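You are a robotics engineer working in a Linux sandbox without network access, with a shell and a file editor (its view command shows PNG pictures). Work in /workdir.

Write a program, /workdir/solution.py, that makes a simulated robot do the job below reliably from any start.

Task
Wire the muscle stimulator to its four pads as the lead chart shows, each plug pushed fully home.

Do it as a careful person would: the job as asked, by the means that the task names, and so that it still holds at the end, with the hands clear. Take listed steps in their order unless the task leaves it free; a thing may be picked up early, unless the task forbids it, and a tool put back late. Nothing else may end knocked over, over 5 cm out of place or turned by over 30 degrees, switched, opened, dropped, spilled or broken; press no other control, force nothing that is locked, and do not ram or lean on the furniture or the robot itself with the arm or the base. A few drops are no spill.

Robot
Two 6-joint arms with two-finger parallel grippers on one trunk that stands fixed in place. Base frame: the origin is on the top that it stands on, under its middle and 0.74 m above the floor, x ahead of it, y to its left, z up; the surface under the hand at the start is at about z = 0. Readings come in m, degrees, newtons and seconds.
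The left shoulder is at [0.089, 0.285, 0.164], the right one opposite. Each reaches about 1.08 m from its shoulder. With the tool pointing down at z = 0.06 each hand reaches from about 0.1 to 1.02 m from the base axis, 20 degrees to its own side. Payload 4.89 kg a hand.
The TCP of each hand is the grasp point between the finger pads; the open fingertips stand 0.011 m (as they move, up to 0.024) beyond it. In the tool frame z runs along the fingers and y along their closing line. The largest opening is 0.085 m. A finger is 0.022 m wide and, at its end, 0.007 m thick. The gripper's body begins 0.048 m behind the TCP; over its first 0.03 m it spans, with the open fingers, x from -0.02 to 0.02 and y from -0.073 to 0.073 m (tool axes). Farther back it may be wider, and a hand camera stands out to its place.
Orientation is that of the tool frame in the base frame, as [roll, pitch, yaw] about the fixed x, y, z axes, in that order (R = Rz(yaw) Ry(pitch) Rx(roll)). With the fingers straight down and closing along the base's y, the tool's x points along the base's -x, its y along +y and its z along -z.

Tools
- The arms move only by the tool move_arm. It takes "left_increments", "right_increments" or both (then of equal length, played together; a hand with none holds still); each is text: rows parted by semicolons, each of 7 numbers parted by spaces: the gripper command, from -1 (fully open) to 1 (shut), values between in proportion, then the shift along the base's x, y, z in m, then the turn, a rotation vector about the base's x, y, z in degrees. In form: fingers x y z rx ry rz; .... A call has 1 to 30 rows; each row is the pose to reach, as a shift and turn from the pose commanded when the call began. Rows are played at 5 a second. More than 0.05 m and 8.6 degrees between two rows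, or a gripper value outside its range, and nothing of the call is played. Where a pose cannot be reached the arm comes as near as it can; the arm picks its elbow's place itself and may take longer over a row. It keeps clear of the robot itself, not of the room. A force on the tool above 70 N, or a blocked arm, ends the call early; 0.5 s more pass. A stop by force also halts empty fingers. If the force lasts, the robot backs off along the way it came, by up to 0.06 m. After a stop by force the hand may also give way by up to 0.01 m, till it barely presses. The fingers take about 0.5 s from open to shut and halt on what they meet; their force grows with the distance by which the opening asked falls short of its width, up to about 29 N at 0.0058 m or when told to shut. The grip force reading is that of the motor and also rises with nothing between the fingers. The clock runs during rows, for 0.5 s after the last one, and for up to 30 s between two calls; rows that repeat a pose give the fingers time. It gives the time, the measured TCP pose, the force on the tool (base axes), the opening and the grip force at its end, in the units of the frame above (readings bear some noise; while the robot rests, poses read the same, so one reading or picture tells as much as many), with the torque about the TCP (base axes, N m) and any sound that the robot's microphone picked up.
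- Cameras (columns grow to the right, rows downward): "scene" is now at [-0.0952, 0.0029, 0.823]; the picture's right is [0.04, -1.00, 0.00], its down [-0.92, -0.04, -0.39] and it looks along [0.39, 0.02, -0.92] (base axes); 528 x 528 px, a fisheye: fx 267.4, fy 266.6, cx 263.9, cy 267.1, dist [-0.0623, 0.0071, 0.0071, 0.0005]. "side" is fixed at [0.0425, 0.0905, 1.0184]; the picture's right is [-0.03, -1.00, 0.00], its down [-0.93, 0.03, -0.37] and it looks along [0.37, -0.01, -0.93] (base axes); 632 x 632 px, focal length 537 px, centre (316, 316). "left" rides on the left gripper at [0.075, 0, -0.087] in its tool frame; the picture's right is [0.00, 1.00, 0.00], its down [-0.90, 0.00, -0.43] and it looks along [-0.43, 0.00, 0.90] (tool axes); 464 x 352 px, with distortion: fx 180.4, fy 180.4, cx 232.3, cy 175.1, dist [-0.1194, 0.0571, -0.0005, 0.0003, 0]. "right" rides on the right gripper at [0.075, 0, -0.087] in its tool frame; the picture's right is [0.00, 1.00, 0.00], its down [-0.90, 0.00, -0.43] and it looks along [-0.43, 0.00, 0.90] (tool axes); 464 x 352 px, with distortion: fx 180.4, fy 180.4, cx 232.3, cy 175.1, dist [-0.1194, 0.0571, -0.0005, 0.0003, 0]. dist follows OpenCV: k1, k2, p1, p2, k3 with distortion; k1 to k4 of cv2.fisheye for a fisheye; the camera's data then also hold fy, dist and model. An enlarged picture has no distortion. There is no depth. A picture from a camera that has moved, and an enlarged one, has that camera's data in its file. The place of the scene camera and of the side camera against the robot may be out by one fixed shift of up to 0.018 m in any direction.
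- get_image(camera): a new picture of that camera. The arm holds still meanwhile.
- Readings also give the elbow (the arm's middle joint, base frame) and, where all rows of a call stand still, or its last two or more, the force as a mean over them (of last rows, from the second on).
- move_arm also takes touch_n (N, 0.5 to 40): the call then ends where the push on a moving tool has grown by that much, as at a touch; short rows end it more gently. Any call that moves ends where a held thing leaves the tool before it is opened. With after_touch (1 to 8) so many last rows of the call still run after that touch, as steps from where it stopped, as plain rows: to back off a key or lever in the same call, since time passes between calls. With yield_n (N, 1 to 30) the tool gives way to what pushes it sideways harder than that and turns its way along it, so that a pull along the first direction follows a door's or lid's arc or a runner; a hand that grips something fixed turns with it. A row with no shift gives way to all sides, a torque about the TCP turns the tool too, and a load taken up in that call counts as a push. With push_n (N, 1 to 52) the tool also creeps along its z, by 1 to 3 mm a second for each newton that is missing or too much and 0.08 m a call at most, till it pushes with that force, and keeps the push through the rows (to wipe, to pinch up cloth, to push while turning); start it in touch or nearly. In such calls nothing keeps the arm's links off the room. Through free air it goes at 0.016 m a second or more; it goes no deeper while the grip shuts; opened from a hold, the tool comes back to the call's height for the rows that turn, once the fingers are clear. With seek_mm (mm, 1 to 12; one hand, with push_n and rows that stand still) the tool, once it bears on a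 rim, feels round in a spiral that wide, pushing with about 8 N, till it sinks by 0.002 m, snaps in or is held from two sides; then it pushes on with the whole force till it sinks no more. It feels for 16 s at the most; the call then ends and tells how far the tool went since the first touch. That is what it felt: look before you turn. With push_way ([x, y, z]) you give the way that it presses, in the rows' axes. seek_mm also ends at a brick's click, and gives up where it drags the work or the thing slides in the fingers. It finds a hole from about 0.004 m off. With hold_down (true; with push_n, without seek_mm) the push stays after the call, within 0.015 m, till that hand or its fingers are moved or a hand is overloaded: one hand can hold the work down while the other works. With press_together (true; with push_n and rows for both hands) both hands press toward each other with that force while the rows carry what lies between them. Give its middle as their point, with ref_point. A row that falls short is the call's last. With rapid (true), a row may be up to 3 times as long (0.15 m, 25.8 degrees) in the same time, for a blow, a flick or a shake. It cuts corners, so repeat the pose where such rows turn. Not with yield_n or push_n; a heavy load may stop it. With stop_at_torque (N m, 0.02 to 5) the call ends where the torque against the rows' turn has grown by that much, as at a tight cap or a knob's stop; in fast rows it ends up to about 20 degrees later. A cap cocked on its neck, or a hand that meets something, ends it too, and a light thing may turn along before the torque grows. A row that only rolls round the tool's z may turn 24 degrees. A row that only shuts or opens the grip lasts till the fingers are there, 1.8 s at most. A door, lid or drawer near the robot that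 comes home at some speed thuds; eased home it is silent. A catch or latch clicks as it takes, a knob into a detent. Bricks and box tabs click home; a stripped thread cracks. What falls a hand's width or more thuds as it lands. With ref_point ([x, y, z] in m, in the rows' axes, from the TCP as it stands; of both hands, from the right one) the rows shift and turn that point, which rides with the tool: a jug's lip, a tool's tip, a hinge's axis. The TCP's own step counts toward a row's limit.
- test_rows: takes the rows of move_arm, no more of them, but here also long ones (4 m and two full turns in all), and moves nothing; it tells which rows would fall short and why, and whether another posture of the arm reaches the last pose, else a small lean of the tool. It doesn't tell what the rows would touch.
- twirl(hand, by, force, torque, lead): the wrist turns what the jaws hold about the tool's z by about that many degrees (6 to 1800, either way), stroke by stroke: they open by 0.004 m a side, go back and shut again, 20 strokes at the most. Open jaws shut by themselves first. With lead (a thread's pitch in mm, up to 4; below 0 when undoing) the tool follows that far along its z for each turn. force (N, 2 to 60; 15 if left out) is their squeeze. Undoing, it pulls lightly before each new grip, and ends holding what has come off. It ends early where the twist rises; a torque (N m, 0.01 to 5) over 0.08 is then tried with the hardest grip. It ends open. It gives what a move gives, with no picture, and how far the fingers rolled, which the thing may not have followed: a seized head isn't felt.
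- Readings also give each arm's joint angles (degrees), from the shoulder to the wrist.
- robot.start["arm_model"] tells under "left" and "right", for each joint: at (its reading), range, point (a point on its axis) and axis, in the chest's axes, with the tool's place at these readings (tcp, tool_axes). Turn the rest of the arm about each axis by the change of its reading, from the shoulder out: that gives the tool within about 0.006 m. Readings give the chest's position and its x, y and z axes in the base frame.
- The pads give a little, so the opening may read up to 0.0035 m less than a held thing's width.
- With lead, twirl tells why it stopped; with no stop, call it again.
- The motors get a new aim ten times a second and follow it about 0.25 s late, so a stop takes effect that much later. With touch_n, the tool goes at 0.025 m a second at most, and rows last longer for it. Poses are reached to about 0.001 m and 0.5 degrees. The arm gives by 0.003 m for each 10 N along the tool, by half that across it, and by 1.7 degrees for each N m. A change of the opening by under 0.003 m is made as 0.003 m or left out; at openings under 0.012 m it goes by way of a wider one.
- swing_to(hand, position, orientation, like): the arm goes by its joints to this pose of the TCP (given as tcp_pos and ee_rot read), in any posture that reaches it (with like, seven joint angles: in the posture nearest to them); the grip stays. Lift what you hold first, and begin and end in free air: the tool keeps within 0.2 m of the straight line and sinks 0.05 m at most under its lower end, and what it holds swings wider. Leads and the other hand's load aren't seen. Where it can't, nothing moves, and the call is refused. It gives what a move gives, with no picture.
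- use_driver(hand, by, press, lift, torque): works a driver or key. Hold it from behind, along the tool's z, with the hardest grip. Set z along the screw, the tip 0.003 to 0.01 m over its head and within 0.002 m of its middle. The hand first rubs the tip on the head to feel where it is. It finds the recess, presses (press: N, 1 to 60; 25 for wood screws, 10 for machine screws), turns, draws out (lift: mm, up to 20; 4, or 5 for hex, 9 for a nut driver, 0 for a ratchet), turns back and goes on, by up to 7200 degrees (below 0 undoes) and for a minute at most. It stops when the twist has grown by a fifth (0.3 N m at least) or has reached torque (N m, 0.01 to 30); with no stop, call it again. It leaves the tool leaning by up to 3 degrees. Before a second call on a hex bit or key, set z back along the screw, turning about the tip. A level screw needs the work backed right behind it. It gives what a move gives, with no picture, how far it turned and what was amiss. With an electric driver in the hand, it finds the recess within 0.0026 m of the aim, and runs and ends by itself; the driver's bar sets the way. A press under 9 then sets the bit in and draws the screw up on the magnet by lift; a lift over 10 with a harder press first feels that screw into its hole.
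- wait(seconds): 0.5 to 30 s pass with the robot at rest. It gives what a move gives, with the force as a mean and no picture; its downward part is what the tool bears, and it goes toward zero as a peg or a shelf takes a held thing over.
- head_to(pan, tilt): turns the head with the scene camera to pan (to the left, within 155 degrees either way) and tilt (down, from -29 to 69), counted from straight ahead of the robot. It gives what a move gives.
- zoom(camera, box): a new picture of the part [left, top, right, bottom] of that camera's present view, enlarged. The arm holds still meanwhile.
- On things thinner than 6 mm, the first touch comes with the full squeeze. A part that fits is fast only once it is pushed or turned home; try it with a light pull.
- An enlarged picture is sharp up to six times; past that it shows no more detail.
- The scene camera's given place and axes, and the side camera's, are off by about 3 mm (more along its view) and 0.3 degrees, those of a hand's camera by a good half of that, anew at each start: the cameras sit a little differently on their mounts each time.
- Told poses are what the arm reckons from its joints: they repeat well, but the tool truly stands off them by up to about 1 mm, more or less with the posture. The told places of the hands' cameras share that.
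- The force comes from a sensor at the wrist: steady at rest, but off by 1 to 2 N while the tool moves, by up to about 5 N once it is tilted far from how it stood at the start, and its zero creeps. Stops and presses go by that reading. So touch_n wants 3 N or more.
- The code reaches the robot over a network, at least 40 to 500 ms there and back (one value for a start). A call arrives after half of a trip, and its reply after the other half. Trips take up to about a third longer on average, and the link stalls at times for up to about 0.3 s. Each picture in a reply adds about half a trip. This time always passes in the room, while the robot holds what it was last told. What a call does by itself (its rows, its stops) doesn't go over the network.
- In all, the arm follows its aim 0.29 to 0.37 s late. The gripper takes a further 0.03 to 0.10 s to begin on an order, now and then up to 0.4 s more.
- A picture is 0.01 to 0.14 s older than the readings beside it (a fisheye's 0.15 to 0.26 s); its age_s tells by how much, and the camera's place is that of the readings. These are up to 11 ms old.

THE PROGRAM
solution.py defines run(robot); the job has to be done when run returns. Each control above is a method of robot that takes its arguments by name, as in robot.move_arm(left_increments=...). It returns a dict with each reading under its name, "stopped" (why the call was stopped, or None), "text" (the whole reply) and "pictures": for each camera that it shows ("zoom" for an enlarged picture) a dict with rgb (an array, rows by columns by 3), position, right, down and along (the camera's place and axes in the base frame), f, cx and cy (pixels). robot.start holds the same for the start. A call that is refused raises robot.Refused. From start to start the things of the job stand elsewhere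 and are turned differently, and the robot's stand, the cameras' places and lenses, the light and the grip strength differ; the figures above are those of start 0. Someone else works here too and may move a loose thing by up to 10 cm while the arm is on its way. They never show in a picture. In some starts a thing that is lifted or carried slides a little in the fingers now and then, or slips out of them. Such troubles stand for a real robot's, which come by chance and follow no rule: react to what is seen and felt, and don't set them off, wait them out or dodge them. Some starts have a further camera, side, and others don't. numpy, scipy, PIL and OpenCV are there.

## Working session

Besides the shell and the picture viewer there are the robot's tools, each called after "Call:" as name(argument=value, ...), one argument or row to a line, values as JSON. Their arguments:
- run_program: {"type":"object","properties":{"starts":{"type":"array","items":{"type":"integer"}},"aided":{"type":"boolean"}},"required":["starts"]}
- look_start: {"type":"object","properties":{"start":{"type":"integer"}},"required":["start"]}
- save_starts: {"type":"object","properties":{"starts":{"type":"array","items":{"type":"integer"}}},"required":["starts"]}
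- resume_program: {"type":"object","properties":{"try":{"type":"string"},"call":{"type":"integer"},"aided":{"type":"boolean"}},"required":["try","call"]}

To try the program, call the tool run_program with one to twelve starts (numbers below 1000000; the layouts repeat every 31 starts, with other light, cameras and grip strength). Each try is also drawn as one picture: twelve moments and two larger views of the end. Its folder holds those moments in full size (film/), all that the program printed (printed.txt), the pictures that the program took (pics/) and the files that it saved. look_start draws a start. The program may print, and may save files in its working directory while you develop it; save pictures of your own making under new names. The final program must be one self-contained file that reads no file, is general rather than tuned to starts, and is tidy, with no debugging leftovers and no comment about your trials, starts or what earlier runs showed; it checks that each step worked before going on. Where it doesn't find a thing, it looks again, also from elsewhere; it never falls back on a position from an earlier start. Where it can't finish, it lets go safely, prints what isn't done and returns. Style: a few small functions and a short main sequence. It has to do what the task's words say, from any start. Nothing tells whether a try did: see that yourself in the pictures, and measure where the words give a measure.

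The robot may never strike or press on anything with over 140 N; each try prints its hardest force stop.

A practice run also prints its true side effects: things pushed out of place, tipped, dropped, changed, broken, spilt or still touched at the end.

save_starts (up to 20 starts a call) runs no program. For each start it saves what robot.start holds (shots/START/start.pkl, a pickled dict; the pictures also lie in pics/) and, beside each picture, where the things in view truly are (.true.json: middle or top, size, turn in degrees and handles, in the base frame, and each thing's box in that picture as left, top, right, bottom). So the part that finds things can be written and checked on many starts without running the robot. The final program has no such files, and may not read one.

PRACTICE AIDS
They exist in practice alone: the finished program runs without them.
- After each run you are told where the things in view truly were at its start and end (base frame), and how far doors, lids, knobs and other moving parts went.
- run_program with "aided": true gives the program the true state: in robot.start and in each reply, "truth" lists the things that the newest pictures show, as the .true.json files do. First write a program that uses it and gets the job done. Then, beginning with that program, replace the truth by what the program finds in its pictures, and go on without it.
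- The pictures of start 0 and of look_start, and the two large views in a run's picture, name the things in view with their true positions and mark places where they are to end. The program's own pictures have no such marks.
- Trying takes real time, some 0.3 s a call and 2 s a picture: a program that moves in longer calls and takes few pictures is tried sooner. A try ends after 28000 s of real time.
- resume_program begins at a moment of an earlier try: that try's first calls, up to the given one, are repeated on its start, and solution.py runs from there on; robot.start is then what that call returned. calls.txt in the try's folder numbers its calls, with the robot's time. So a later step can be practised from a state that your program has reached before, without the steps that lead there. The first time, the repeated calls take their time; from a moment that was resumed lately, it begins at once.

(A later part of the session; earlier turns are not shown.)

```bash
cd /workdir && cat src/p2_arm.py src/p3_scene.py
```

```text
# ---------------------------------------------------------------- the arms

SHOULDER, UPPER_ARM, FOREARM, SIDESTEP, WRIST, TOOL = np.array([0.06, -0.42, 0.164]), 0.425, 0.392, 0.134, 0.1, 0.242
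MIRROR = {'right': np.array([1, 1, 1]), 'left': np.array([1, -1, 1])}
LIMITS = np.array([[-160, 160], [-85, 100], [12, 163], [-58, 265], [15, 165], [-168, 168]])
OTHER = {'right': 'left', 'left': 'right'}
LINK_CAPS = np.array([0, 0, 0, 0.012])
PARK = np.array([80, -15, 45, 30, 90, 0])
FINGERTIP, PAD_HALF = 0.0235, 0.011
LENS_PLACE, LENS_AXES = np.array([0.075, 0, -0.087]), np.array([[0, -0.9, -0.43], [1, 0, 0], [0, -0.43, 0.9]])
# Balls (x, y, z, radius) that cover the nearly shut hand and its camera, in the tool frame.
HAND_BALLS = np.array([(x, side * y, z, r) for side in (1, -1) for x, y, z, r in (
    (0.006, 0.017, 0.018, 0.005), (-0.006, 0.017, 0.018, 0.005), (0, 0.014, 0.005, 0.01), (0, 0.019, -0.01, 0.012),
    (0, 0.03, -0.03, 0.016), (0, 0.038, -0.05, 0.018), (0, 0.048, -0.07, 0.019))] + [
    (0.081, 0, -0.1, 0.026), (0.05, 0, -0.125, 0.02), (-0.016, 0, -0.06, 0.02), (0, 0, -0.1, 0.04), (0, 0, -0.14, 0.04),
    (0, 0, -0.19, 0.042)])
FINGER_BALLS = HAND_BALLS[:, 2] > 0
KNUCKLE_EDGES = np.array([(0.0165, y, z, 0) for y in (0.019, -0.019) for z in np.linspace(-0.06, -0.02, 11)])


def ball_chain(start, end, radius, count):
    return np.c_[np.linspace(start, end, count), np.full(count, radius)]


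POST_BALLS = np.vstack([ball_chain([0, 0, 0.02], [-0.1, 0, 0.8], 0.03, 20), [[0.035, 0, 0.085, 0.03]]])


def forward(hand, q):
    """The TCP pose at these joint angles, and balls covering the arm's outer links and its base."""
    pan, lift, elbow, pitch, swing, roll = np.radians(q)
    out, side = np.array([np.cos(pan), np.sin(pan), 0]), np.array([-np.sin(pan), np.cos(pan), 0])
    joint = SHOULDER + UPPER_ARM * (np.sin(lift) * out + np.cos(lift) * UP)
    wrist = joint + FOREARM * (np.sin(lift + elbow) * out + np.cos(lift + elbow) * UP)
    slope = lift + elbow - pitch
    ahead, below = np.cos(slope) * out - np.sin(slope) * UP, -np.sin(slope) * out - np.cos(slope) * UP
    flange = wrist + SIDESTEP * side + WRIST * ahead
    z = np.sin(swing) * below + np.cos(swing) * side
    x = -np.cos(roll) * ahead - np.sin(roll) * np.cross(z, ahead)
    links = np.vstack([ball_chain(flange, flange - WRIST * ahead, 0.045, 3),
                       ball_chain(wrist + 0.07 * side, wrist - 0.013 * side, 0.045, 3),
                       ball_chain(wrist, joint, 0.045, 8), ball_chain(joint, joint + 0.147 * side, (0.058, 0.07, 0.097), 3),
                       ball_chain(joint + 0.138 * side, SHOULDER + 0.138 * side, 0.052, 8)[1:-1]])
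    base = np.vstack([ball_chain(SHOULDER * [1, 1, 0], SHOULDER - 0.1 * UP, 0.075, 2),
                      ball_chain(SHOULDER - 0.06 * UP, SHOULDER + 0.02 * UP, 0.06, 3),
                      ball_chain(SHOULDER + 0.05 * side, SHOULDER + 0.136 * side, 0.058, 4)])
    m = MIRROR[hand]
    R = np.c_[x * m, np.cross(z * m, x * m), z * m]
    return ((flange + TOOL * z) * m, R), links * np.r_[m, 1], base * np.r_[m, 1]


def hand_balls(pose, balls=HAND_BALLS):
    return np.c_[balls[:, :3] @ pose[1].T + pose[0], balls[:, 3]]


def arm_balls(hand, q):
    pose, links, base = forward(hand, q)
    return np.vstack([hand_balls(pose), links, base + [0, 0, 0, 0.003]])


def strictly(gap):
    """A gap that the robot itself keeps, where falling short counts for much more."""
    return np.minimum(gap, 6 * gap)


def arms_apart(ours, theirs):
    """The room between one arm's balls and each set of the other's; the hands may come closer than the links."""
    gaps = cdist(theirs.reshape(-1, 4)[:, :3], ours[:, :3]).reshape(-1, len(ours), len(ours)) - theirs[..., 3:] - ours[:, 3]
    gaps[:, :len(HAND_BALLS), :len(HAND_BALLS)] += 0.016
    return strictly(gaps.min((1, 2)) - 0.028)


def gaps_between(ours, theirs):
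    """For each of our balls, the gap to the nearest of theirs."""
    return (cdist(ours[:, :3], theirs[:, :3]) - theirs[:, 3]).min(1) - ours[:, 3]


def inverse(hand, pose):
    """Joint angles for a TCP pose, elbow up, or None."""
    p, x, z = (v * MIRROR[hand] for v in (pose[0], pose[1][:, 0], pose[1][:, 2]))
    flange = p - TOOL * z - SHOULDER
    if np.hypot(*flange[:2]) <= SIDESTEP:
        return None
    pan = np.arctan2(flange[1], flange[0]) - np.arcsin(SIDESTEP / np.hypot(*flange[:2]))
    out, side = np.array([np.cos(pan), np.sin(pan), 0]), np.array([-np.sin(pan), np.cos(pan), 0])
    slope = np.arctan2(-z @ out, -z[2])
    ahead = np.cos(slope) * out - np.sin(slope) * UP
    wrist = flange - SIDESTEP * side - WRIST * ahead
    cosine = (wrist @ wrist - UPPER_ARM ** 2 - FOREARM ** 2) / (2 * UPPER_ARM * FOREARM)
    if abs(cosine) > 1:
        return None
    elbow = np.arccos(cosine)
    lift = np.arctan2(wrist @ out, wrist[2]) - np.arctan2(FOREARM * np.sin(elbow), UPPER_ARM + FOREARM * cosine)
    q = np.degrees([pan, lift, elbow, lift + elbow - slope, np.arccos(np.clip(z @ side, -1, 1)),
                    np.arctan2(-x @ np.cross(z, ahead), -x @ ahead)])
    return q if ((q > LIMITS[:, 0]) & (q < LIMITS[:, 1])).all() else None


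def spin(hand, pose):
    """How far the joints have turned the hand about the vertical at a pose."""
    q = inverse(hand, pose)
    return 0 if q is None else q[0] - q[5]


def shifted(pose, by):
    return pose[0] + by, pose[1]


def between(a, b, share):
    turning = Rotation.from_matrix(b[1] @ a[1].T).as_rotvec(degrees=True)
    return a[0] + share * (b[0] - a[0]), turn(turning, share) @ a[1]


def rows_apart(a, b, step):
    return max(np.linalg.norm(a[0] - b[0]) / step, angle_of(a[1] @ b[1].T) / 7)


def straight(start, end, step):
    """Poses along a straight line, one for each row."""
    count = max(1, int(np.ceil(rows_apart(start, end, step))))
    return [between(start, end, k / count) for k in range(1, count + 1)]


def through(corners, step):
    """Poses from corner to corner; each corner is repeated, so that it is not cut."""
    return [pose for a, b in zip(corners, corners[1:]) for pose in straight(a, b, step) + [b]]


def swung(hand, start, end, step):
    """Poses on the way from one set of joint angles to another, one for each row."""
    probe = [forward(hand, q)[0] for q in np.linspace(start, end, 13)]
    count = int(np.ceil(12.5 * max(rows_apart(a, b, step) for a, b in zip(probe, probe[1:]))))
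    return [forward(hand, q)[0] for q in np.linspace(start, end, count + 1)[1:]]


class Arm:
    """One arm, with its latest readings, the sounds of this step, balls that cover it and the pose it was last told."""

    def __init__(self, robot, hand):
        self.robot, self.hand, self.heard = robot, hand, ''
        self.read(robot.start)
        self.told, self.opening, self.bracing = self.pose, min(self.width, 0.085), False
        self.taken_at, self.anchor, self.docked, self.lens_shift = None, None, False, 0

    def read(self, reply):
        def value(name):
            return np.array(reply[f'{self.hand}_{name}'])
        self.pose = value('tcp_pos'), Rotation.from_euler('xyz', value('ee_rot'), degrees=True).as_matrix()
        self.q, self.width, self.force = np.delete(value('joint angles'), 2), value('width'), value('wrist_force')
        self.stopped = reply['stopped']
        self.heard += reply['text'].partition('heard:')[2].partition('\n')[0]
        self.balls = arm_balls(self.hand, self.q)

    def play(self, poses, at_once=20, **options):
        """Go through these poses, so many in each call; False if the arm was stopped or fell short."""
        for first in range(0, len(poses), at_once):
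            part, start = poses[first:first + at_once], self.told
            rows = [[1 - self.opening / 0.0425, *(p - start[0]),
                     *Rotation.from_matrix(R @ start[1].T).as_rotvec(degrees=True)] for p, R in part]
            text = '; '.join(' '.join(f'{number:.5f}' for number in row) for row in rows)
            try:
                self.read(self.robot.move_arm(**{f'{self.hand}_increments': text}, **options))
            except self.robot.Refused as refusal:
                raise Trouble(f'a move of the {self.hand} arm was refused: {refusal}') from refusal
            load, (p, R) = np.linalg.norm(self.force), part[-1]
            if self.stopped or np.linalg.norm(self.pose[0] - p) > 0.003 + 0.0004 * load \
                    or angle_of(self.pose[1] @ R.T) > 3 + 0.1 * load:
                self.told = self.pose
                return False
            self.told = between(part[-1], self.pose, 0.25 if load < 2.5 else 0)
        return True

    def follow(self, poses, **options):
        if not self.play(poses, **options):
            raise Trouble(f'the {self.hand} arm did not get there: {self.stopped}')

    def go(self, pose, step=0.04, **options):
        self.follow(straight(self.told, pose, step), **options)

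    def grip(self, opening):
        self.opening = opening
        self.play([self.told])

    def take(self, anchor):
        """Shut the fingers on a lead whose other end is plugged in at this anchor, if any."""
        self.taken_at, self.anchor = self.pose, anchor
        self.grip(0)

    def release(self, opening):
        self.grip(opening)
        self.taken_at, self.anchor, self.docked = None, None, False

    def look(self, at=None, zoom=1.0):
        """An undistorted picture from the hand camera: all of its view, or enlarged round a point."""
        lens, (p, R) = self.robot.start['pictures'][self.hand], self.pose
        size = np.array(lens['rgb'].shape[1::-1])
        middle = size / 2
        if at is not None:
            ray = (R.T @ (at - p) - LENS_PLACE) @ LENS_AXES
            middle = np.clip(lens['f'] * ray[:2] / ray[2] + middle, size / zoom / 2, size - size / zoom / 2)
        box = np.r_[middle - size / zoom / 2, middle + size / zoom / 2]
        pic = self.robot.zoom(camera=self.hand, box=np.round(box).astype(int).tolist())['pictures']['zoom']
        return dict(pic, position=pic['position'] + self.lens_shift * R[:, 1])


# ---------------------------------------------------------------- the scene

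@dataclass
class Lead:
    """A line of the chart, with the ends ('pad', 'output') that were put in and what has been tried so far.

    An end is done once it has been heard to snap in, unless it is seen to stand out by a gap afterwards.
    """
    colour: str
    output: int
    letter: str
    pad: int
    seated: set = field(default_factory=set)
    snapped: set = field(default_factory=set)
    gaps: dict = field(default_factory=dict)
    landings: list = field(default_factory=list)
    setbacks: list = field(default_factory=list)
    grips_tried: list = field(default_factory=list)
    braces_tried: list = field(default_factory=list)
    tries: int = 0
    snags: int = 0
    tugs: int = 0
    moved: bool = False

    def undone(self):
        return [end for end in THINGS if end not in self.snapped or self.gaps.get(end, 0) > HOME]

    def unplug(self, end):
        self.seated.discard(end)
        self.snapped.discard(end)
        self.gaps.pop(end, None)


@dataclass
class Scene:
    """What the head camera shows. Marks are the points of the table that have a lead's colour."""
    eye: np.ndarray
    arms: dict
    leads: list
    poses: dict
    first: 'Scene' = None
    wall: float = 9.0
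    clutter: np.ndarray = None
    tall: np.ndarray = None
    marks: dict = field(default_factory=dict)
    cords: dict = field(default_factory=dict)
    plugs: dict = field(default_factory=dict)
    obstacles: list = field(default_factory=list)
    braces: dict = field(default_factory=dict)

    def hole(self, lead, end):
        """Where this end of the lead belongs, and the way that it goes in."""
        pose = self.poses[end]
        if end == 'pad':
            return placed(pose, PADS[lead.pad]), -UP
        return placed(pose, SOCKETS[lead.output]), heading(pose[3])

    def by_the_board(self, xy):
        """Which places lie on the board's side of the table, and not on the stimulator's."""
        return abs(xy[..., 1] - self.poses['pad'][1]) < abs(xy[..., 1] - self.poses['output'][1])

    def lies_away(self, lead):
        return not len(self.marks[lead.colour]) or not self.by_the_board(self.marks[lead.colour].mean(0))

    def seated_body(self, lead, end, length):
        hole, way = self.hole(lead, end)
        return hole - np.linspace(0.004, length, 8)[:, None] * way

    def anchor(self, lead):
        """Where the cord leaves the seated plug of a half-wired lead; None for any other lead."""
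        return self.seated_body(lead, *lead.seated, BODY + SLEEVE)[-1] if len(lead.seated) == 1 else None

    def shadow(self, points):
        """The points of the table that these points hide from the head camera."""
        return (self.eye + (points - self.eye) * self.eye[2] / (self.eye[2] - points[..., 2:]))[..., :2]

    def cover(self, end):
        """The points of the table that the board or the stimulator stands on or hides."""
        box, top = SHAPES[end]
        return self.shadow(np.vstack([footprint(self.poses[end], box, z) for z in np.linspace(0, top, 5)]))

    def map_obstacles(self):
        """List what stands on the table, each as the points that it covers and its height."""
        board, case = self.poses['pad'], self.poses['output']
        found = [(self.clutter, 0.2), (self.tall, 0.32), (footprint(case, CASE), CASE_TOP), (footprint(board, BOARD), BOARD_TOP),
                 (np.vstack([ring(pad, 0.012, 12)[0] for pad in placed(board, PADS)]), PADS[0, 2])]
        for lead in self.leads:
            for end in lead.seated.difference(lead.undone()):
                body = self.seated_body(lead, end, 0.045)
                found.append((np.vstack([ring(point, PLUG_RADIUS, 6)[0] for point in body]), body[-1, 2] + PLUG_RADIUS))
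        self.obstacles = [(cKDTree(points[:, :2]), top) for points, top in found if len(points)]
        self.braces = {}

    def gap_to(self, balls):
        """The least gap between these balls and what stands on the table."""
        gaps = []
        for tree, top in self.obstacles:
            beside, above = tree.query(balls[:, :2])[0], balls[:, 2] - top
            gaps.append(np.where(beside < 0.0036, above, np.hypot(beside, np.maximum(above, 0))) - balls[:, 3])
        return np.min(gaps)


def footprint(pose, box, z=0):
    return placed(pose, at_height(grid(box[::2], box[1::2], 0.005), z).reshape(-1, 3))


def distance_to(xy, points, most=1.0):
    """How far each of the places xy lies from the nearest of the points, on the table."""
    if not len(points):
        return np.full(np.shape(xy)[:-1], most)
    tree = cKDTree(np.asarray(points)[:, :2])
    return np.minimum(tree.query(np.asarray(xy)[..., :2], distance_upper_bound=most)[0], most)


def near(xy, points, distance):
    return distance_to(xy, points, distance) < distance


class Head:
    """The camera on the robot's head."""

    def __init__(self, robot):
        self.robot, self.lens, self.chart, self.first = robot, None, None, None
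        self.shift, self.calibrated = np.zeros(3), False

    def corrected(self, pic):
        return dict(pic, position=pic['position'] + self.shift)

    def correct(self, shift):
        """Take the camera to stand off its told place by this shift, and forget what was surveyed before."""
        self.shift, self.first = shift, None
        self.lens, self.chart = self.corrected(self.lens), self.corrected(self.chart)

    def aim(self, pan):
        self.robot.head_to(pan=pan, tilt=67)
        self.lens = self.corrected(self.robot.get_image(camera='scene')['pictures']['scene'])

    def look(self, points):
        """An undistorted picture that takes in these points."""
        pixels = project(self.lens, points)
        middle, half = (pixels.min(0) + pixels.max(0)) / 2, np.ptp(pixels, axis=0).max() / 2
        box = np.clip([middle - half, middle + half], 0, self.lens['rgb'].shape[1::-1]).ravel()
        return self.corrected(self.robot.zoom(camera='scene', box=np.round(box).astype(int).tolist())['pictures']['zoom'])

    def look_over(self, xs, ys):
        return self.look([[x, y, 0] for x in np.linspace(*xs, 3) for y in np.linspace(*ys, 3)])

    def behind_chart(self, xy):
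        """Which places on the table the chart hides."""
        sheet = np.linalg.inv(chart_sheet(find_bars(self.chart)))
        spots = cv2.perspectiveTransform(project(self.chart, at_height(xy, 0)), sheet)
        return inside(spots[..., 0], spots[..., 1], (-0.3, 1.3, -2.5, 3.6))


def find_wall(view, xy):
    """The y of the dark crease at the foot of a wall to the left, if there is one."""
    profile = np.median(view[xy[:, 0, 0] > 0.25].mean(-1), 0)
    dip = (ndimage.gaussian_filter1d(profile, 12) - ndimage.gaussian_filter1d(profile, 2)) * (xy[0, :, 1] > 0.5)
    return xy[0, dip.argmax(), 1] if dip.max() > 0.1 else 9.0


def large_parts(mask, gap, area, step):
    """The parts of a mask, joined over this gap, that cover at least this area."""
    parts, _ = ndimage.label(cv2.dilate(np.uint8(mask), disc(gap, step)))
    return (np.bincount(parts.ravel(), mask.ravel())[parts] * step ** 2 > area) & (parts > 0)


def long_parts(mask, gap, length, step):
    """The parts of a mask, joined over this gap, that reach over at least this length."""
    parts, _ = ndimage.label(cv2.dilate(np.uint8(mask), disc(gap, step)))
    spans = [np.hypot(*(np.array(parts[box].shape) * step - gap)) for box in ndimage.find_objects(parts)]
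    return np.array([0, *spans])[parts] > length


def find_clutter(view, step, known):
    """Mask of whatever else stands on the table, with all that it hides."""
    edges = (ndimage.gaussian_gradient_magnitude(view.mean(-1), 0.002 / step) > 15 * step) & ~known
    edges &= large_parts(edges, 0.012, 0.0006, step)
    border = int(0.05 / step)
    closed = cv2.morphologyEx(np.pad(np.uint8(edges), border), cv2.MORPH_CLOSE, disc(0.06, step))
    closed[-border:] = closed[:, :border] = 1
    filled = ndimage.binary_fill_holes(closed)[border:-border, border:-border]
    return filled & large_parts(filled, step, 0.003, step)


def find_flats(pics):
    """Poses of the board, which takes the leads' pad ends, and of the stimulator."""
    poses = {}
    for end, low, high, least in ('pad', (0.1, -0.3), (0.55, 0.6), 0.45), ('output', (0.2, -0.1), (0.5, 0.7), 0.35):
        found = (find_flat(pics, end, low, high, range(-most, most + 1, 3), least) for most in (45, 87))
        poses[end] = next((pose for pose in found if pose is not None), None)
        if poses[end] is None:
            raise Trouble(f'the {THINGS[end]} is not in view')
    return poses


def find_leads(scene, masks, xy, step):
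    """Note the marks, the cord and the loose plugs of each lead, each spot with the height of what it lies on."""
    board = scene.shadow(footprint(scene.poses['pad'], BOARD, BOARD_TOP))
    for colour, mask in masks.items():
        mask = mask * long_parts(mask > 0.5, 0.009, 0.044, step)
        scene.marks[colour], scene.cords[colour], scene.plugs[colour] = xy[mask > 0.5], [], []
        lead = next(lead for lead in scene.leads if lead.colour == colour)
        if len(scene.marks[colour]):
            crop = ndimage.find_objects(cv2.dilate(np.uint8(mask > 0.5), disc(0.02, step)))[0]
            seated = [spot for end in lead.seated for spot in scene.shadow(scene.seated_body(lead, end, 0.05))]
            cord = find_cord(mask[crop], xy[crop], step, range(0, 180, 10), 0.015)
            slant = (scene.marks[colour].mean(0) - scene.eye[:2]) / scene.eye[2]
            plugs = find_plugs(mask[crop], xy[crop], step, range(0, 360, 10), slant)
            scene.cords[colour] = [spot for spot in cord if not near(spot, seated, 0.05) and not near(spot, plugs, 0.03)]
            scene.plugs[colour] = [plug for plug in plugs if not near(plug, seated, 0.02)][:2 - len(lead.seated)]
            for spot in scene.cords[colour] + scene.plugs[colour]:
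                spot[2] = BOARD_TOP * near(spot, board, 0.004)


def check_seats(head, scene, end, leads):
    """Measure how deep these leads' plugs sit at this end; those that are gone count as loose again."""
    pose, box = scene.poses[end], BOARD if end == 'pad' else (-0.12, 0.06, -0.11, 0.11)
    pic = head.look(footprint(pose, box, 0.04))
    scene.poses[end] = fit_flat(pic, end, pose)
    for lead in leads:
        gap = seat_gap(pic, lead.colour, *scene.hole(lead, end))
        if gap is not None:
            lead.gaps[end] = gap
        elif not plug_before(pic, lead.colour, *scene.hole(lead, end)):
            lead.unplug(end)
    scene.poses[end] = pose


def survey(head, arms, leads):
    """Find everything on the table; both arms have to be parked."""
    pics = [head.look_over((0.02, 0.66), (y - 0.24, y + 0.24)) for y in (-0.24, 0.22, 0.7)]
    scene, step = Scene(pics[0]['position'], arms, leads, find_flats(pics)), 0.0015
    popped = any('pop' in arm.heard for arm in arms.values())
    for end in THINGS:
        if doubtful := [lead for lead in leads if end in lead.seated and (popped or end in lead.undone())]:
            check_seats(head, scene, end, doubtful)
    for arm in arms.values():
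        arm.heard = ''
    xy = grid((0.0, -0.5), (0.66, 1.0), step)
    view = top_view(pics, at_height(xy, 0.004))
    scene.wall = find_wall(view, xy)
    bases = near(xy, scene.shadow(np.vstack([forward(hand, PARK)[2][:, :3] for hand in MIRROR])), 0.11)
    post = near(xy, scene.shadow(POST_BALLS[[0, 1, 2, -1], :3]), 0.07)
    label = near(xy, scene.shadow(footprint(scene.poses['output'], LABEL, CASE_TOP)), 0.008)
    things = near(xy, np.vstack([scene.cover(end) for end in THINGS]), 0.025)
    masks = {colour: lead_mask(view, colour, step) * ~label for colour in HUES}
    masks['blue'] *= ~near(xy, scene.shadow(np.vstack([forward(hand, PARK)[2][3:, :3] for hand in MIRROR])), 0.085)
    coloured = cv2.dilate(np.uint8(sum(masks.values()) > 0.5), disc(0.022, step)) > 0
    chart = head.behind_chart(xy)
    clutter = chart | find_clutter(view, step, bases | post | things | coloured | (xy[..., 1] > scene.wall - 0.03))
    scene.clutter = xy[::4, ::4][clutter[::4, ::4]]
    scene.first = head.first = head.first or scene
    scene.clutter = np.unique(np.vstack([scene.clutter, scene.first.clutter]), axis=0)
    topless = scene.shadow(at_height(scene.clutter, 0.2))[:, 0] > xy[..., 0].max()  # Its top is not surveyed.
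    scene.tall = scene.clutter[topless & ~near(scene.clutter, xy[::4, ::4][chart[::4, ::4]], 0.08)]
    find_leads(scene, {colour: mask * ~clutter * (xy[..., 1] < scene.wall + 0.01) for colour, mask in masks.items()},
               xy, step)
    scene.map_obstacles()
    return scene


def look_at_chart(head):
    """An enlarged picture of the lead chart."""
    for y in (0.15, -0.1, 0.4, -0.35):
        wide = head.look_over((0.45, 0.9), (y - 0.28, y + 0.28))
        with suppress(Trouble):
            corners = np.float32([[[-0.4, -2.5], [1.4, -2.5], [-0.4, 4], [1.4, 4]]])
            pixels = cv2.perspectiveTransform(corners, chart_sheet(find_bars(wide)))[0] - [wide['cx'], wide['cy']]
            return head.look(wide['position'] + wide['along'] * wide['f'] + pixels @ [wide['right'], wide['down']])
    raise Trouble('the lead chart is not in view')


def read_wiring(head):
    """The leads as the chart lists them, each with its output and its pad."""
    head.chart = look_at_chart(head)
    board = find_flats([head.look_over((0.02, 0.66), (y - 0.24, y + 0.24)) for y in (-0.1, 0.35)])['pad']
    letters = read_pads(head.look(footprint(board, 1.15 * np.array(BOARD))), board)
    return [Lead(colour, output, letter, letters.index(letter))
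            for output, (colour, letter) in enumerate(read_chart(head.chart))]


# ---------------------------------------------------------------- keeping clear

def clearance(scene, hand, pose, alone=False):
    """The least gap, at this pose, between the arm and the scene, itself and (unless alone) the other arm."""
    q = inverse(hand, pose)
    if q is None:
        return -1
    (_, links, base), tool = forward(hand, q), hand_balls(pose)
    balls, wide = np.vstack([tool, links]), np.vstack([tool, links + LINK_CAPS])
    own = min(gaps_between(balls[:len(tool) + 6], base).min() - 0.032, gaps_between(tool, links[8:]).min() - 0.03,
              (LIMITS[2, 1] - 4.3 - q[2]) / 200)
    gaps = [strictly(own), scene.wall - 0.005 - (balls[:, 1] + balls[:, 3]).max(), scene.gap_to(wide),
            np.subtract(*np.vstack([tool[~FINGER_BALLS], wide[len(tool):]])[:, 2:].T).min() + 0.01,
            gaps_between(balls, POST_BALLS).min()]
    if not alone:
        gaps.append(arms_apart(np.vstack([balls, base]), scene.arms[OTHER[hand]].balls)[0])
    return min(gaps)


def room(scene, hand, *poses):
    return min(clearance(scene, hand, pose) for pose in poses)


def best_of(options, gap_of, enough=0.015, least=0.002):
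    """Of (cost, option) pairs, the option with the most room for its cost; None if none has room."""
    best, score = None, -np.inf
    for cost, option in sorted(options, key=lambda pair: pair[0]):
        if enough - cost <= score:
            break
        gap = min(gap_of(option), enough)
        if gap > least and gap - cost > score:
            best, score = option, gap - cost
    return best


def ways(arm, stops):
    """(cost, joint angles) of ways through these stops: direct, raised or swung out at the ends, or round by the front."""
    for detours in product([(0, 0), (0, 10), (0, 20), (0, 35), (15, 5), (30, 15)], repeat=2):
        first, last = (q - [out, rise, 0, rise / 2, 0, 0] for q, (out, rise) in zip((stops[0], stops[-1]), detours))
        yield np.sum(detours) / 4000, [stops[0], first, *stops[1:-1], last, stops[-1]]
    ends = [forward(arm.hand, q)[0] for q in (stops[0], stops[-1])]
    for *p, (_, R) in product((0.25, 0.37, 0.5), (-0.3, -0.15, 0, 0.15), (0.2, 0.3, 0.42), ends):
        hub = np.array(p) * MIRROR[arm.hand]
        if (q := inverse(arm.hand, (hub, R))) is not None:
            yield sum(np.linalg.norm(hub - end[0]) for end in ends) / 70, [stops[0], q, stops[-1]]


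def travel(arm, scene, goal, via=(), step=0.045, least=-0.005):
    """Swing the arm to a pose by the shortest way that passes everything and leaves a held lead's cord slack."""
    stops = [inverse(arm.hand, pose) for pose in (arm.told, *via, goal)]
    stops[0] = arm.q if stops[0] is None else stops[0]
    if any(q is None for q in stops):
        raise Trouble(f'that is out of the {arm.hand} arm\'s reach')

    def path(corners):
        return [pose for a, b in zip(corners, corners[1:]) for pose in swung(arm.hand, a, b, step)] or [goal]

    def gap(corners):
        least_gap, floor = 1, min(arm.told[0][2], goal[0][2]) - 0.04
        for pose in path(corners):
            if least_gap > least and min(np.linalg.norm(pose[0] - end[0]) for end in (arm.told, goal)) > 0.03:
                slack = 1 if arm.anchor is None else CORD - np.linalg.norm(pose[0] - arm.anchor)
                least_gap = min(least_gap, clearance(scene, arm.hand, pose), pose[0][2] - floor, slack)
        return least_gap
    corners = best_of(ways(arm, stops), gap, 0.02, least)
    if corners is None:
        raise Trouble(f'the {arm.hand} arm has no clear way there')
    arm.follow(path(corners))


def rise(arm, scene):
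    """Raise the hand from among the wired cords. One that has caught on it is felt, and slackened till it drops off."""
    for roll in (0, 0, 20, -40, 0):
        p, R = arm.told
        lift, floor = max(0.26 - p[2], 0), min(clearance(scene, arm.hand, arm.told), 0) - 0.002
        tops = [(p + share * lift * (UP + ahead * X), turn(R[:, 0], roll) @ R)
                for share, ahead in product((1, 0.7, 0.4), (0, 0.3, 0.7))]
        top = next((top for top in tops if room(scene, arm.hand, *straight(arm.told, top, 0.02)) > floor), None)
        if top is None or lift < 0.02 or arm.play(straight(arm.told, top, 0.005), 30, touch_n=3.5) or not arm.stopped:
            return
        DEBUG.append(('caught', arm.told[0]))
        arm.play(straight(arm.told, between(arm.told, (p, R), min(0.04 / max(arm.told[0][2] - p[2], 0.001), 1)), 0.01))


def retire(arm, scene):
    """Take an empty hand to where it parks."""
    if any(lead.seated for lead in scene.leads):
        rise(arm, scene)
    travel(arm, scene, forward(arm.hand, PARK)[0], least=-9)
```

```bash
cd /workdir && cat src/p4_plugs.py
```

```text
# ---------------------------------------------------------------- taking a plug

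GAPE, MOST_WINDING = 0.026, 240
LEANS = {'pad': (48, 42, 55, 36), 'output': (7, 16, -5, -12, -20)}


def tool_axes(way, across, lean):
    """Tool axes with the fingers leaning from 'across' toward 'way', and the camera on that side."""
    way, side, across = plug_axes(way, across).T
    z = np.sin(np.radians(lean)) * way + np.cos(np.radians(lean)) * across
    return np.c_[np.cross(side, z), side, z]


def grasp_pose(spot, lean, behind, height):
    """TCP pose with the pads' lowest corner this far behind and above a spot."""
    R = tool_axes(heading(spot[3]), -UP, lean)
    corner = spot[:3] + height * UP - behind * heading(spot[3])
    return corner - R @ [-PAD_HALF * np.sign(lean), 0, FINGERTIP], R


def plug_grasp(plug, lean):
    """TCP pose that takes a lying plug by the rear part of its body."""
    rise, slope = PLUG_RADIUS - 0.0004, np.radians(abs(lean))
    span = min(rise / np.tan(slope), 2 * PAD_HALF * np.cos(slope)) - rise * np.tan(slope)
    return grasp_pose(plug, lean, 0.006 + max(-lean / 2000, 0) + np.sign(lean) * span / 2, 0.0004)


def planned_hold(lean):
    """The middle and the axis, in the tool frame, of a plug taken with this lean."""
    p, R = plug_grasp(np.zeros(4), lean)
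    return (PLUG_RADIUS * UP - p) @ R, X @ R


def in_base(pose, hold):
    return pose[0] + pose[1] @ hold[0], pose[1] @ hold[1]


def backed(pose, distance):
    return shifted(pose, -distance * pose[1][:, 2])


def grasp_room(scene, hand, colour, spot, grasp, opening, own):
    """The least gap round the hand as it comes down on a lead's spot, leaving out that lead within this half width."""
    gaps = [room(scene, hand, shifted(grasp, spot[2] * UP), backed(grasp, 0.045), backed(grasp, 0.09))]
    for other, marks in scene.marks.items():
        x, y, z = ((at_height(marks, spot[2] + 0.003) - grasp[0]) @ grasp[1]).T
        apart = np.max([abs(x) - PAD_HALF, abs(y) - opening / 2 - 0.007, z - FINGERTIP], 0)
        gaps.append(0.004 + 3 * apart[(abs(y) > own) | (other != colour)].min(initial=1))
    return min(gaps)


def plug_room(scene, lead, plug, hand, lean, own=0.011):
    """The room for taking a plug, also if it should prove to lie a little askew."""
    askew = [plug_grasp(plug + [0, 0, plug[2], twist], lean) for twist in (-12, 12)]
    return min(grasp_room(scene, hand, lead.colour, plug, plug_grasp(plug, lean), GAPE, own), 0.012 + room(scene, hand, *askew))


def usable_grips(scene, lead, end):
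    """(cost, hand, lean of the fingers, spin at the hole) for each way in which this end can be put in, the best first."""
    for least in (-0.001, -0.007, -0.014):
        grips = [(0.001 * rank + choice[1] + 0.005 * lead.grips_tried.count((end, hand, lean)), hand, lean,
                  spin(hand, entry_pose(planned_hold(lean), *scene.hole(lead, end), choice[0], 0)))
                 for hand, (rank, lean) in product(MIRROR, enumerate(LEANS[end]))
                 if (choice := choose_across(scene, lead, end, hand, planned_hold(lean), least))]
        if any(lead.grips_tried.count((end, *grip[1:3])) < 2 for grip in grips):
            break
    if not grips:
        raise Trouble(f'its {end} is out of reach')
    return sorted(grips)


def winding(plug, hand, lean, final):
    """How far the hand turns from taking a plug to this final spin; too far, and the cord winds round it."""
    return abs(spin(hand, plug_grasp(plug, lean)) - final)


def setbacks_at(lead, spot):
    return sum(near(spot, [other], 0.025) for other in lead.setbacks)


def lies_well(scene, lead):
    """Whether a loose lead lies near its pad, under nothing and with nothing tall in between."""
    marks, plugs, hole = scene.marks[lead.colour], np.array(scene.plugs[lead.colour]), scene.hole(lead, 'pad')[0]
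    if len(plugs) < 2 or not (near(plugs, [hole], 0.47) & scene.by_the_board(plugs)).all():
        return False
    tall = np.vstack([scene.clutter, footprint(scene.poses['output'], CASE)[:, :2]])
    return lead.moved or not (pinned_by(scene, lead) or near(np.linspace(marks[::10], hole[:2], 20), tall, 0.012).any())


def choose_plug(scene, lead, grips):
    """(plug, end, hand, lean) for the lead's next plug, such that a loose second one can be taken after it; or None."""
    plugs, (end, *later) = scene.plugs[lead.colour], grips
    if later and not lies_well(scene, lead):
        return None

    def gap(option):
        plug, _, hand, lean = option
        second = [max(plug_room(scene, lead, other, *grip[1:3], 1) for grip in grips['output'])
                  for other in plugs if other is not plug]
        return min([plug_room(scene, lead, plug, hand, lean)] + [max(gap, 0.003) if lead.moved else gap for gap in second])
    options = []
    for plug, (cost, hand, lean, final) in product(plugs, grips[end]):
        wound, setbacks = winding(plug, hand, lean, final), setbacks_at(lead, plug)
        if setbacks < 2 and wound < MOST_WINDING + 60 * (lead.tries >= 3):
            cost += distance_to(plug, [scene.hole(lead, end)[0]]) / 1000 + 0.004 * setbacks + max(wound - 140, 0) / 15000
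            options.append((cost, (plug, end, hand, lean)))
    return best_of(options, gap)


def sight(arm, colour, spot, z, finder):
    """Of the poses that the finder picks out in the hand camera's view, the one most like this spot."""
    step = 0.001
    xy = grid(spot[:2] - 0.06, spot[:2] + 0.06, step)
    view = top_view([arm.look(spot[:3] + z * UP, 2.2)], at_height(xy, spot[2] + z))
    found = [other + [0, 0, spot[2], 0]
             for other in finder(lead_mask(view, colour, step), xy, step, spot[3] + np.arange(-45, 46, 3))
             if near(other, [spot], 0.03)]
    if not found:
        raise Trouble(f'the {colour} lead is not where it was')
    return min(found, key=lambda other: np.linalg.norm(other[:2] - spot[:2]) + abs(other[3] - spot[3]) / 2000)


def come_down(arm, scene, grasp, leeway):
    """Lower the open fingers to a grasp; whatever lies beneath them may stop them short by this leeway."""
    if clearance(scene, arm.hand, grasp) < -0.012:
        raise Trouble('there is no room for the hand')
    arm.go(shifted(backed(grasp, 0.012), 0.01 * UP), 0.03)
    arm.play(straight(arm.told, grasp, 0.004), touch_n=6)
    if np.linalg.norm(arm.pose[0] - grasp[0]) > leeway:
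        raise Trouble('something lies in the way of the fingers')


def pick_plug(arm, scene, lead, plug, lean):
    """Pick a plug off the table; gives its middle and axis in the tool frame."""
    arm.opening = GAPE
    travel(arm, scene, backed(plug_grasp(plug, lean), 0.09))
    plug = sight(arm, lead.colour, plug, PLUG_RADIUS, find_plugs)
    come_down(arm, scene, plug_grasp(plug, lean), 0.0028)
    middle = plug[:3] + PLUG_RADIUS * UP
    pic = arm.look(middle, 4.5)
    middle, axis = fit_plug(pic, lead.colour, middle, heading(plug[3]), (0.003, 0.003, 0.003, 5, 3))
    if cord_beside(pic, middle - 0.002 * UP, axis, HUES, (-0.02, 0.009), (0.008, 0.0125)):
        lead.setbacks.append(plug[:2])
        raise Trouble('a cord lies across its plug')
    if abs(ahead := (middle - plug[:3]) @ heading(plug[3])) > 0.0012:
        arm.play([shifted(arm.told, ahead * heading(plug[3]))])
    sag = turn(Y, 0.5 + lean / 20)  # The weight of the cord turns the plug a little in the fingers.
    hold = (middle - arm.pose[0]) @ arm.pose[1] * [1, 0, 1], sag @ unit(axis @ arm.pose[1] * [1, 0, 1])
    DEBUG.append(('hold', *hold))
    arm.take(scene.anchor(lead))
    arm.go(shifted(arm.told, 0.08 * UP), 0.02)
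    return check_hold(arm, lead.colour, hold)


def check_hold(arm, colour, hold):
    """How the plug sits in the fingers now."""
    if not 0.009 < arm.width < 0.0135:
        raise Trouble(f'the {colour} plug is not in the fingers')
    pic = arm.look(in_base(arm.pose, hold)[0] + 0.003 * arm.pose[1] @ hold[1], 4.5)
    middle, axis = in_base(arm.pose, hold)
    off = (fit_plug(pic, colour, middle, axis, (0.004, 0.003, 0.0002, 0.1, 0.1))[0] - middle) @ arm.pose[1]
    aside = hold[0][1] + off[1]
    aside += finger_middle(pic, shifted(arm.pose, aside * arm.pose[1][:, 1]), arm.width, 0.0008)
    DEBUG.append(('aside', round(float(hold[0][1] + off[1]) * 1e3, 2), round(float(aside) * 1e3, 2), round(float(off @ hold[1]) * 1e3, 1)))
    return hold[0] * [1, 0, 1] + aside * Y + off @ hold[1] * hold[1], hold[1]


def leaving(pose):
    """Two poses that take the open fingers off a lead: backward, then upward."""
    return backed(pose, 0.05), shifted(backed(pose, 0.05), 0.07 * UP)


def let_go(arm, opening=GAPE):
    arm.release(opening)
    clear, above = leaving(arm.told)
    arm.play(straight(arm.told, clear, 0.02) + straight(clear, above, 0.03))


# ---------------------------------------------------------------- plugging in

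MISSES = (0, 0), (0, 1.6), (0, -1.6), (1.5, 0), (-1.5, 0), (0, 3.2), (0, -3.2)


def entry_pose(hold, hole, way, across, depth):
    """TCP pose that puts the held pin's tip this deep into a hole, with the fingers leaning to 'across'."""
    R = plug_axes(way, across) @ plug_axes(hold[1], UP).T
    return hole + (depth - PIN - BODY / 2) * way - R @ hold[0], R


def viewpoints(hold, end, hole, way, across):
    """Poses on the way to a hole: to take in the whole thing, to aim, to come down from, and just before the hole."""
    pose = entry_pose(hold, hole, way, across, 0)
    if end == 'pad':
        return [(hole + 0.16 * UP - 0.05 * across, tool_axes(way, across, 62)),
                *(shifted(pose, z * UP) for z in (0.04, 0.025, 0.005))]
    return [shifted(pose, by) for by in (0.05 * way + 0.06 * UP - 0.08 * across, 0.025 * way + 0.068 * UP,
                                         0.046 * UP - 0.006 * way, -0.006 * way)]


def stretch(hand, pose):
    """The share of its length that the arm needs for a pose."""
    q = inverse(hand, pose)
    return 9 if q is None else np.cos(np.radians(q[2] / 2))


def can_bear(scene, hand, pose):
    """Whether the arm has room at a pose over the stimulator, also once it has come down and given way under its push."""
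    if clearance(scene, hand, pose, alone=True) < 0.004:
        return False
    sunk = forward(hand, inverse(hand, pose))[1] - [0, 0, 0.045, 0]
    return min(scene.gap_to(sunk), (sunk[:, 2] - sunk[:, 3]).min()) > 0.005


def brace_options(scene, hand):
    """Costs and poses for pressing on the stimulator with this hand, and the balls that then cover its arm."""
    if hand not in scene.braces:
        found = []
        for v, side, lean, yaw in product((-0.083, 0, 0.083), range(-120, 121, 20), (15, 35, 55, 68), (-90, 0, 90, 180)):
            R = turn(heading(side + 90), lean) @ tool_axes(heading(yaw), -UP, 0)
            pose = placed(scene.poses['output'], [0.025, v, CASE_TOP + 0.02]) - FINGERTIP * R[:, 2], R
            if stretch(hand, pose) < 0.97 and can_bear(scene, hand, pose):
                found.append((lean / 10000, pose, arm_balls(hand, inverse(hand, pose))))
        scene.braces[hand] = found
    return scene.braces[hand]


def arm_gaps(options, hand, poses):
    """For each of the other arm's options, the room that it leaves this one at these poses, also as it bears down."""
    if not options or any(inverse(hand, pose) is None for pose in poses):
        return np.array([-1])
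    theirs = np.array([balls for *_, balls in options])
    return np.min([arms_apart(arm_balls(hand, inverse(hand, pose)) + [0, 0, sunk, 0], theirs)
                   for pose in poses for sunk in (0, 0.025)], 0)


def fouls_case(scene, pose):
    """Whether the inner knuckles, which are wider than the fingers, would meet the stimulator's top edge."""
    case = scene.poses['output']
    u, v, height = ((hand_balls(pose, KNUCKLE_EDGES)[:, :3] - case[:3]) @ turn(UP, case[3])).T
    return (inside(u, v, CASE) & (height < CASE_TOP)).any()


def choose_across(scene, lead, end, hand, hold, least=-0.015):
    """The way that the fingers lean to at the hole, and its cost; None if they have no room there."""
    (hole, way), taken_at = scene.hole(lead, end), scene.arms[hand].taken_at
    if end == 'pad':
        options = [(abs(a - 90) / 30000, heading(a) * MIRROR[hand]) for a in range(-90, 270, 15)]
    else:
        options = [(a ** 2 / 400000, turn(way, a) @ -UP) for a in range(-55, 56, 5)]
    if end == 'pad' and taken_at is not None:
        options = [(cost + max(abs(spin(hand, entry_pose(hold, hole, way, across, 0)) - spin(hand, taken_at)) - 140, 0) / 15000,
                    across) for cost, across in options]

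    def gap(option):
        poses = [*viewpoints(hold, end, hole, way, option[0]), entry_pose(hold, hole, way, option[0], PIN)]
        if end in lead.seated:
            poses[2:4] = backed(poses[-1], 0.04), shifted(poses[-1], -lead.gaps[end] * way)
        if fouls_case(scene, poses[-1]):
            return -1
        free = min(room(scene, hand, *poses, *leaving(poses[-1]) * (end == 'pad')),
                   *((0.985 - stretch(hand, pose)) / 3 for pose in poses))
        if end == 'pad' or free < least:
            return free
        return min(free, arm_gaps(brace_options(scene, OTHER[hand]), hand, poses[-2:]).max() / 2)
    choice = best_of([(cost, (across, cost)) for cost, across in options], gap, 0.008, least)
    return choice and (choice[0], choice[1] + max(0.008 - gap(choice), 0))


def locate(scene, end, pic):
    """Find the board or the stimulator again in a picture; True if it is about where it was."""
    before = scene.poses[end]
    pose = find_flat([pic], end, before[:2] - 0.12, before[:2] + 0.12, before[3] + np.arange(-30, 31, 3), 0.3)
    if pose is None:
        raise Trouble(f'the {THINGS[end]} is not where it was')
    still = np.linalg.norm(pose[:2] - before[:2]) < 0.03 and abs(pose[3] - before[3]) < 10
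    scene.poses[end] = fit_flat(pic, end, pose) if still else pose
    scene.map_obstacles()
    return still


def carry(arm, scene, lead, end, hold):
    """Bring the held plug over its hole and find the thing again there; gives the way the fingers lean to."""
    for _ in range(3):
        choice = choose_across(scene, lead, end, arm.hand, hold)
        if choice is None:
            raise Trouble('there is no room to put its plug in')
        goal, via = viewpoints(hold, end, *scene.hole(lead, end), choice[0])[0], []
        if arm.anchor is not None and np.linalg.norm(goal[0] - arm.told[0]) > 0.2:
            tops = [(at_height(arm.anchor[:2], z), goal[1]) for z in (0.38, 0.34, 0.3, 0.26, 0.22)]
            via = [top for top in tops if clearance(scene, arm.hand, top) > 0][:1]
        travel(arm, scene, goal, via, 0.035)
        if locate(scene, end, arm.look(placed(scene.poses[end], 0.04 * UP), 1.25)):
            better = choose_across(scene, lead, end, arm.hand, hold) if end == 'output' else None
            return (better if better and better[0] @ choice[0] > 0.9 else choice)[0]
    raise Trouble(f'the {THINGS[end]} does not keep still')


def depth_of(arm, hold, hole, way):
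    middle, axis = in_base(arm.pose, hold)
    return (middle + (BODY / 2 + PIN) * axis - hole) @ way


def take_aim(arm, scene, lead, end, hold, across):
    """Measure the thing from close by; gives its hole and the way in."""
    hole, way = scene.hole(lead, end)
    arm.go(viewpoints(hold, end, hole, way, across)[1], 0.03)
    middle = hole if end == 'pad' else placed(scene.poses[end], [0.01, 0, CASE_TOP])
    scene.poses[end] = fit_flat(arm.look(middle, 2 if end == 'pad' else 1.5), end, scene.poses[end])
    return scene.hole(lead, end)


def brace(scene, lead, hand, way):
    """Set the other hand over the stimulator, clear of this one; gives the force that it has to press with.

    The farther it stands beside the line of the push, the harder it has to press.
    """
    arm, at = scene.arms[OTHER[hand]], scene.arms[hand].pose
    options, braces = [], brace_options(scene, arm.hand)
    for (cost, pose, _), gap in zip(braces, arm_gaps(braces, hand, [at, shifted(at, 0.01 * way)])):
        aside = abs(np.cross(backed(pose, -FINGERTIP)[0] - at[0], way)[2])
        tried = sum(angle_of(pose[1] @ R.T) < 35 for R in lead.braces_tried)
        options.append((cost + aside ** 2 + 0.01 * tried, (pose, gap, aside)))
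    for _ in range(4):
        choice = best_of(options, lambda option: min(option[1], 0.015 + clearance(scene, arm.hand, backed(option[0], 0.06))),
                         0.025, -0.045)
        if choice is None:
            break
        arm.opening = 0.012
        try:
            travel(arm, scene, backed(choice[0], 0.06))
        except Trouble:
            options = [pair for pair in options if angle_of(pair[1][0][1] @ choice[0][1].T) > 35]
            continue
        arm.bracing = True
        lead.braces_tried.append(choice[0][1])
        arm.play(straight(arm.told, choice[0], 0.02))
        return min(32 + 130 * choice[2], 50)
    raise Trouble('there is no room to hold the stimulator')


def bear_down(arm, force, against=None):
    """Press on the stimulator's top and keep pressing; the arm is springy, so it leans against a push that is to come."""
    press = {'push_n': force, 'push_way': [0, 0, -1], 'hold_down': True}
    arm.play([arm.told] * 8, **press)
    for attempt in range(6):
        lacking = np.zeros(3) if against is None else 12 * against - arm.force * [1, 1, 0]
        if arm.force[2] < force / 2:
            arm.play([arm.told] * 8, **press)
        elif np.linalg.norm(lacking) > 3 and attempt < 4:
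            arm.play([shifted(arm.told, -0.0003 * lacking * share) for share in (0.5, 1, 1, 1)], **press)
        else:
            return
    raise Trouble(f'the {arm.hand} hand does not bear on the stimulator')


def ease_off(arm):
    """Take the hand off the stimulator; the arm has given way by as much as it pressed."""
    arm.play(straight(arm.told, shifted(arm.told, (0.0006 * max(arm.force[2], 0) + 0.004) * UP), 0.01))
    arm.play(straight(arm.told, backed(arm.told, 0.06), 0.03))
    arm.bracing = False


def cord_in_gap(arm, hold, hole):
    """Whether a cord lies between a held plug and the pad below it, as thick in the picture as it would be there."""
    pic, step = arm.look(hole + 0.008 * UP, 4), 0.0002
    middle, axis = in_base(arm.pose, hold)
    gap = (hole - middle) @ axis - BODY / 2
    v, w = np.moveaxis(grid((-0.014, -0.008), (0.014, gap + 0.008), step), -1, 0)
    view = top_view([pic], hole + v[..., None] * arm.pose[1][:, 1] + w[..., None] * UP)
    for colour in HUES:
        mask = cv2.morphologyEx(np.uint8(tint(view, colour) > 0.4), cv2.MORPH_CLOSE, disc(0.0012, step))
        thick, bulky = (cv2.morphologyEx(mask, cv2.MORPH_OPEN, disc(width, step)) for width in (0.0024, 0.0046))
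        cord = (thick > cv2.dilate(bulky, disc(0.002, step))) & inside(v, w, (-0.0065, 0.0065, 0, gap - 0.001))
        DEBUG.append(('gap', colour, round(cord.sum() * step ** 2 * 1e6, 1)))
        if cord.sum() * step ** 2 > 7e-6:
            return True
    return False


def shed_cords(arm, scene, hold, hole, across):
    """Bring the pin down to a pad with no cord under the plug: where one gets there, sweep in from a side instead."""
    low = entry_pose(hold, hole, -UP, across, -0.0015)
    sides = [0.032 * turn(UP, a) @ across for a in (90, 0, -90, 180)]
    for side in [side for side in sides if room(scene, arm.hand, shifted(low, side)) > -0.003][:3]:
        if not cord_in_gap(arm, hold, hole):
            return
        beyond = -0.7 * side * (room(scene, arm.hand, shifted(low, -0.7 * side)) > -0.003)
        corners = [arm.told] + [shifted(low, by) for by in (0.05 * UP, 0.05 * UP + side, side, beyond, 0.003 * UP)]
        arm.follow(through(corners, 0.0125))


def duck_under(scene, hand, above, before, way, wide):
    """Corners of a way down to an output, a little back, that passes under cords hanging from the top.

    The wide way is farther back and toward the board.
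    """
    side = np.sign(scene.poses['pad'][1] - scene.poses['output'][1]) * np.cross(UP, way)
    for back, aside in product(np.linspace(0.048 if wide else 0.018, 0, 7), (0.014 * wide, 0)):
        high, low = (shifted(pose, aside * side - back * way) for pose in (above, before))
        if room(scene, hand, high, low, between(low, before, 0.5)) > min(room(scene, hand, before), 0.005):
            DEBUG.append(('duck', back, aside))
            return [shifted(high, 0.025 * UP), low, before]
    return [above, before]


def find_hole(arm, hold, hole, way, across, force):
    """Try the pin lightly at and round the aim; True once it enters."""
    for miss in MISSES:
        aim = hole + plug_axes(way, across)[:, 1:] @ miss / 1000
        arm.follow([entry_pose(hold, aim, way, across, -0.0025)])
        arm.play(straight(arm.told, entry_pose(hold, aim, way, across, 0.007), 0.001), touch_n=force)
        DEBUG.append(('peck', miss, round(float(depth_of(arm, hold, hole, way)) * 1e3, 1), hold))
        if depth_of(arm, hold, hole, way) > 0.0027:
            return True
        arm.follow([entry_pose(hold, aim, way, across, -0.005)])
    return False


def push(arm, hold, hole, way, force):
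    left = max(PIN - depth_of(arm, hold, hole, way), 0.002)
    arm.play(straight(arm.told, shifted(arm.told, (left + 0.009) * way), 0.0016), touch_n=force)
    if abs(arm.force @ way) > 6:
        arm.play([shifted(arm.pose, -0.0005 * way)])


def push_home(scene, lead, arm, end, hold, hole, way):
    """Push the entered plug till it snaps home; where it binds, a new grip lets it set itself straight."""
    helper = scene.arms[OTHER[arm.hand]]
    weight = brace(scene, lead, arm.hand, way) if end == 'output' else 0
    for again, force in enumerate((17, 25, 32)):
        if again:
            arm.grip(0.017)
            arm.grip(0)
        if weight:
            bear_down(helper, weight, way)
        push(arm, hold, hole, way, force)
        lead.gaps[end] = max(PIN - depth_of(arm, hold, hole, way), 0)
        if end == 'pad' and depth_of(arm, hold, hole, way) < 0.0065:
            raise Trouble(f'the {lead.colour} plug stands beside its hole')
        DEBUG.append(('pushed', round(float(depth_of(arm, hold, hole, way)) * 1e3, 1), (in_base(arm.pose, hold)[0] + BODY / 2 * in_base(arm.pose, hold)[1] - hole) @ plug_axes(way, arm.pose[1][:, 2]) * 1e3))
        if 'snap' in arm.heard:
            lead.snapped.add(end)
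            if lead.gaps.pop(end) < 0.001:
                break
    if weight:
        ease_off(helper)
        retire(helper, scene)


def approach(arm, scene, end, hold, hole, way, across, again):
    """Bring the held plug before its hole; gives the corners of the way that it came."""
    corners = viewpoints(hold, end, hole, way, across)[2:]
    if end == 'output':
        ducked = duck_under(scene, arm.hand, *corners, way, again)
        if arm.play(through([arm.told, *ducked], 0.02)):
            return ducked
    arm.follow(through([arm.told, *corners], 0.03))
    if end == 'pad':
        shed_cords(arm, scene, hold, hole, across)
    return corners


def leave_output(arm, corners):
    """Let go of a plug in its output and go back the way that the hand came, so that no cord catches on it."""
    arm.release(GAPE)
    arm.play(through([arm.told, *(backed(pose, 0.016) for pose in [arm.told, *corners[::-1]])], 0.02))


def plug_in(scene, lead, plug, end, hand, lean):
    """Pick up a plug and put it into this end's hole. A plug that does not snap into an output is drawn out again once."""
    arm = scene.arms[hand]
    lead.grips_tried.append((end, hand, lean))
    hold = pick_plug(arm, scene, lead, plug, lean)
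    across = carry(arm, scene, lead, end, hold)
    lead.moved = True
    for again, force in enumerate((6, 9)):
        hole, way = take_aim(arm, scene, lead, end, hold, across)
        hold = check_hold(arm, lead.colour, hold)
        corners = approach(arm, scene, end, hold, hole, way, across, again)
        if find_hole(arm, hold, hole, way, across, force):
            lead.seated.add(end)
            lead.gaps[end] = PIN - depth_of(arm, hold, hole, way)
            arm.docked = end == 'output'
            push_home(scene, lead, arm, end, hold, hole, way)
            if end in lead.snapped or end == 'pad' or again:
                lead.tries = 0
                return let_go(arm) if end == 'pad' else leave_output(arm, corners)
            arm.go(corners[-1], 0.003)
            arm.docked = False
            lead.unplug(end)
        arm.follow(through([arm.told, *corners[::-1]], 0.025))
    raise Trouble(f'the {lead.colour} plug does not enter its hole')


def push_again(scene, lead, end):
    """Take hold of a plug that stands out of its hole, and push it home."""
    _, hand, lean, _ = usable_grips(scene, lead, end)[0]
    arm, hold = scene.arms[hand], planned_hold(lean)
    arm.opening = GAPE
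    lead.grips_tried.append((end, hand, lean))
    lead.setbacks.append(scene.hole(lead, end)[0][:2])
    across = carry(arm, scene, lead, end, hold)
    hole, way = take_aim(arm, scene, lead, end, hold, across)
    grasp = entry_pose(hold, hole, way, across, PIN - lead.gaps[end])
    arm.go(backed(grasp, 0.04), 0.03)
    arm.go(grasp, 0.005, touch_n=8)
    arm.grip(0)
    if not 0.009 < arm.width < 0.0165:
        lead.unplug(end)
        raise Trouble(f'the {lead.colour} plug is not in the fingers')
    push_home(scene, lead, arm, end, hold, hole, way)
    let_go(arm)
```

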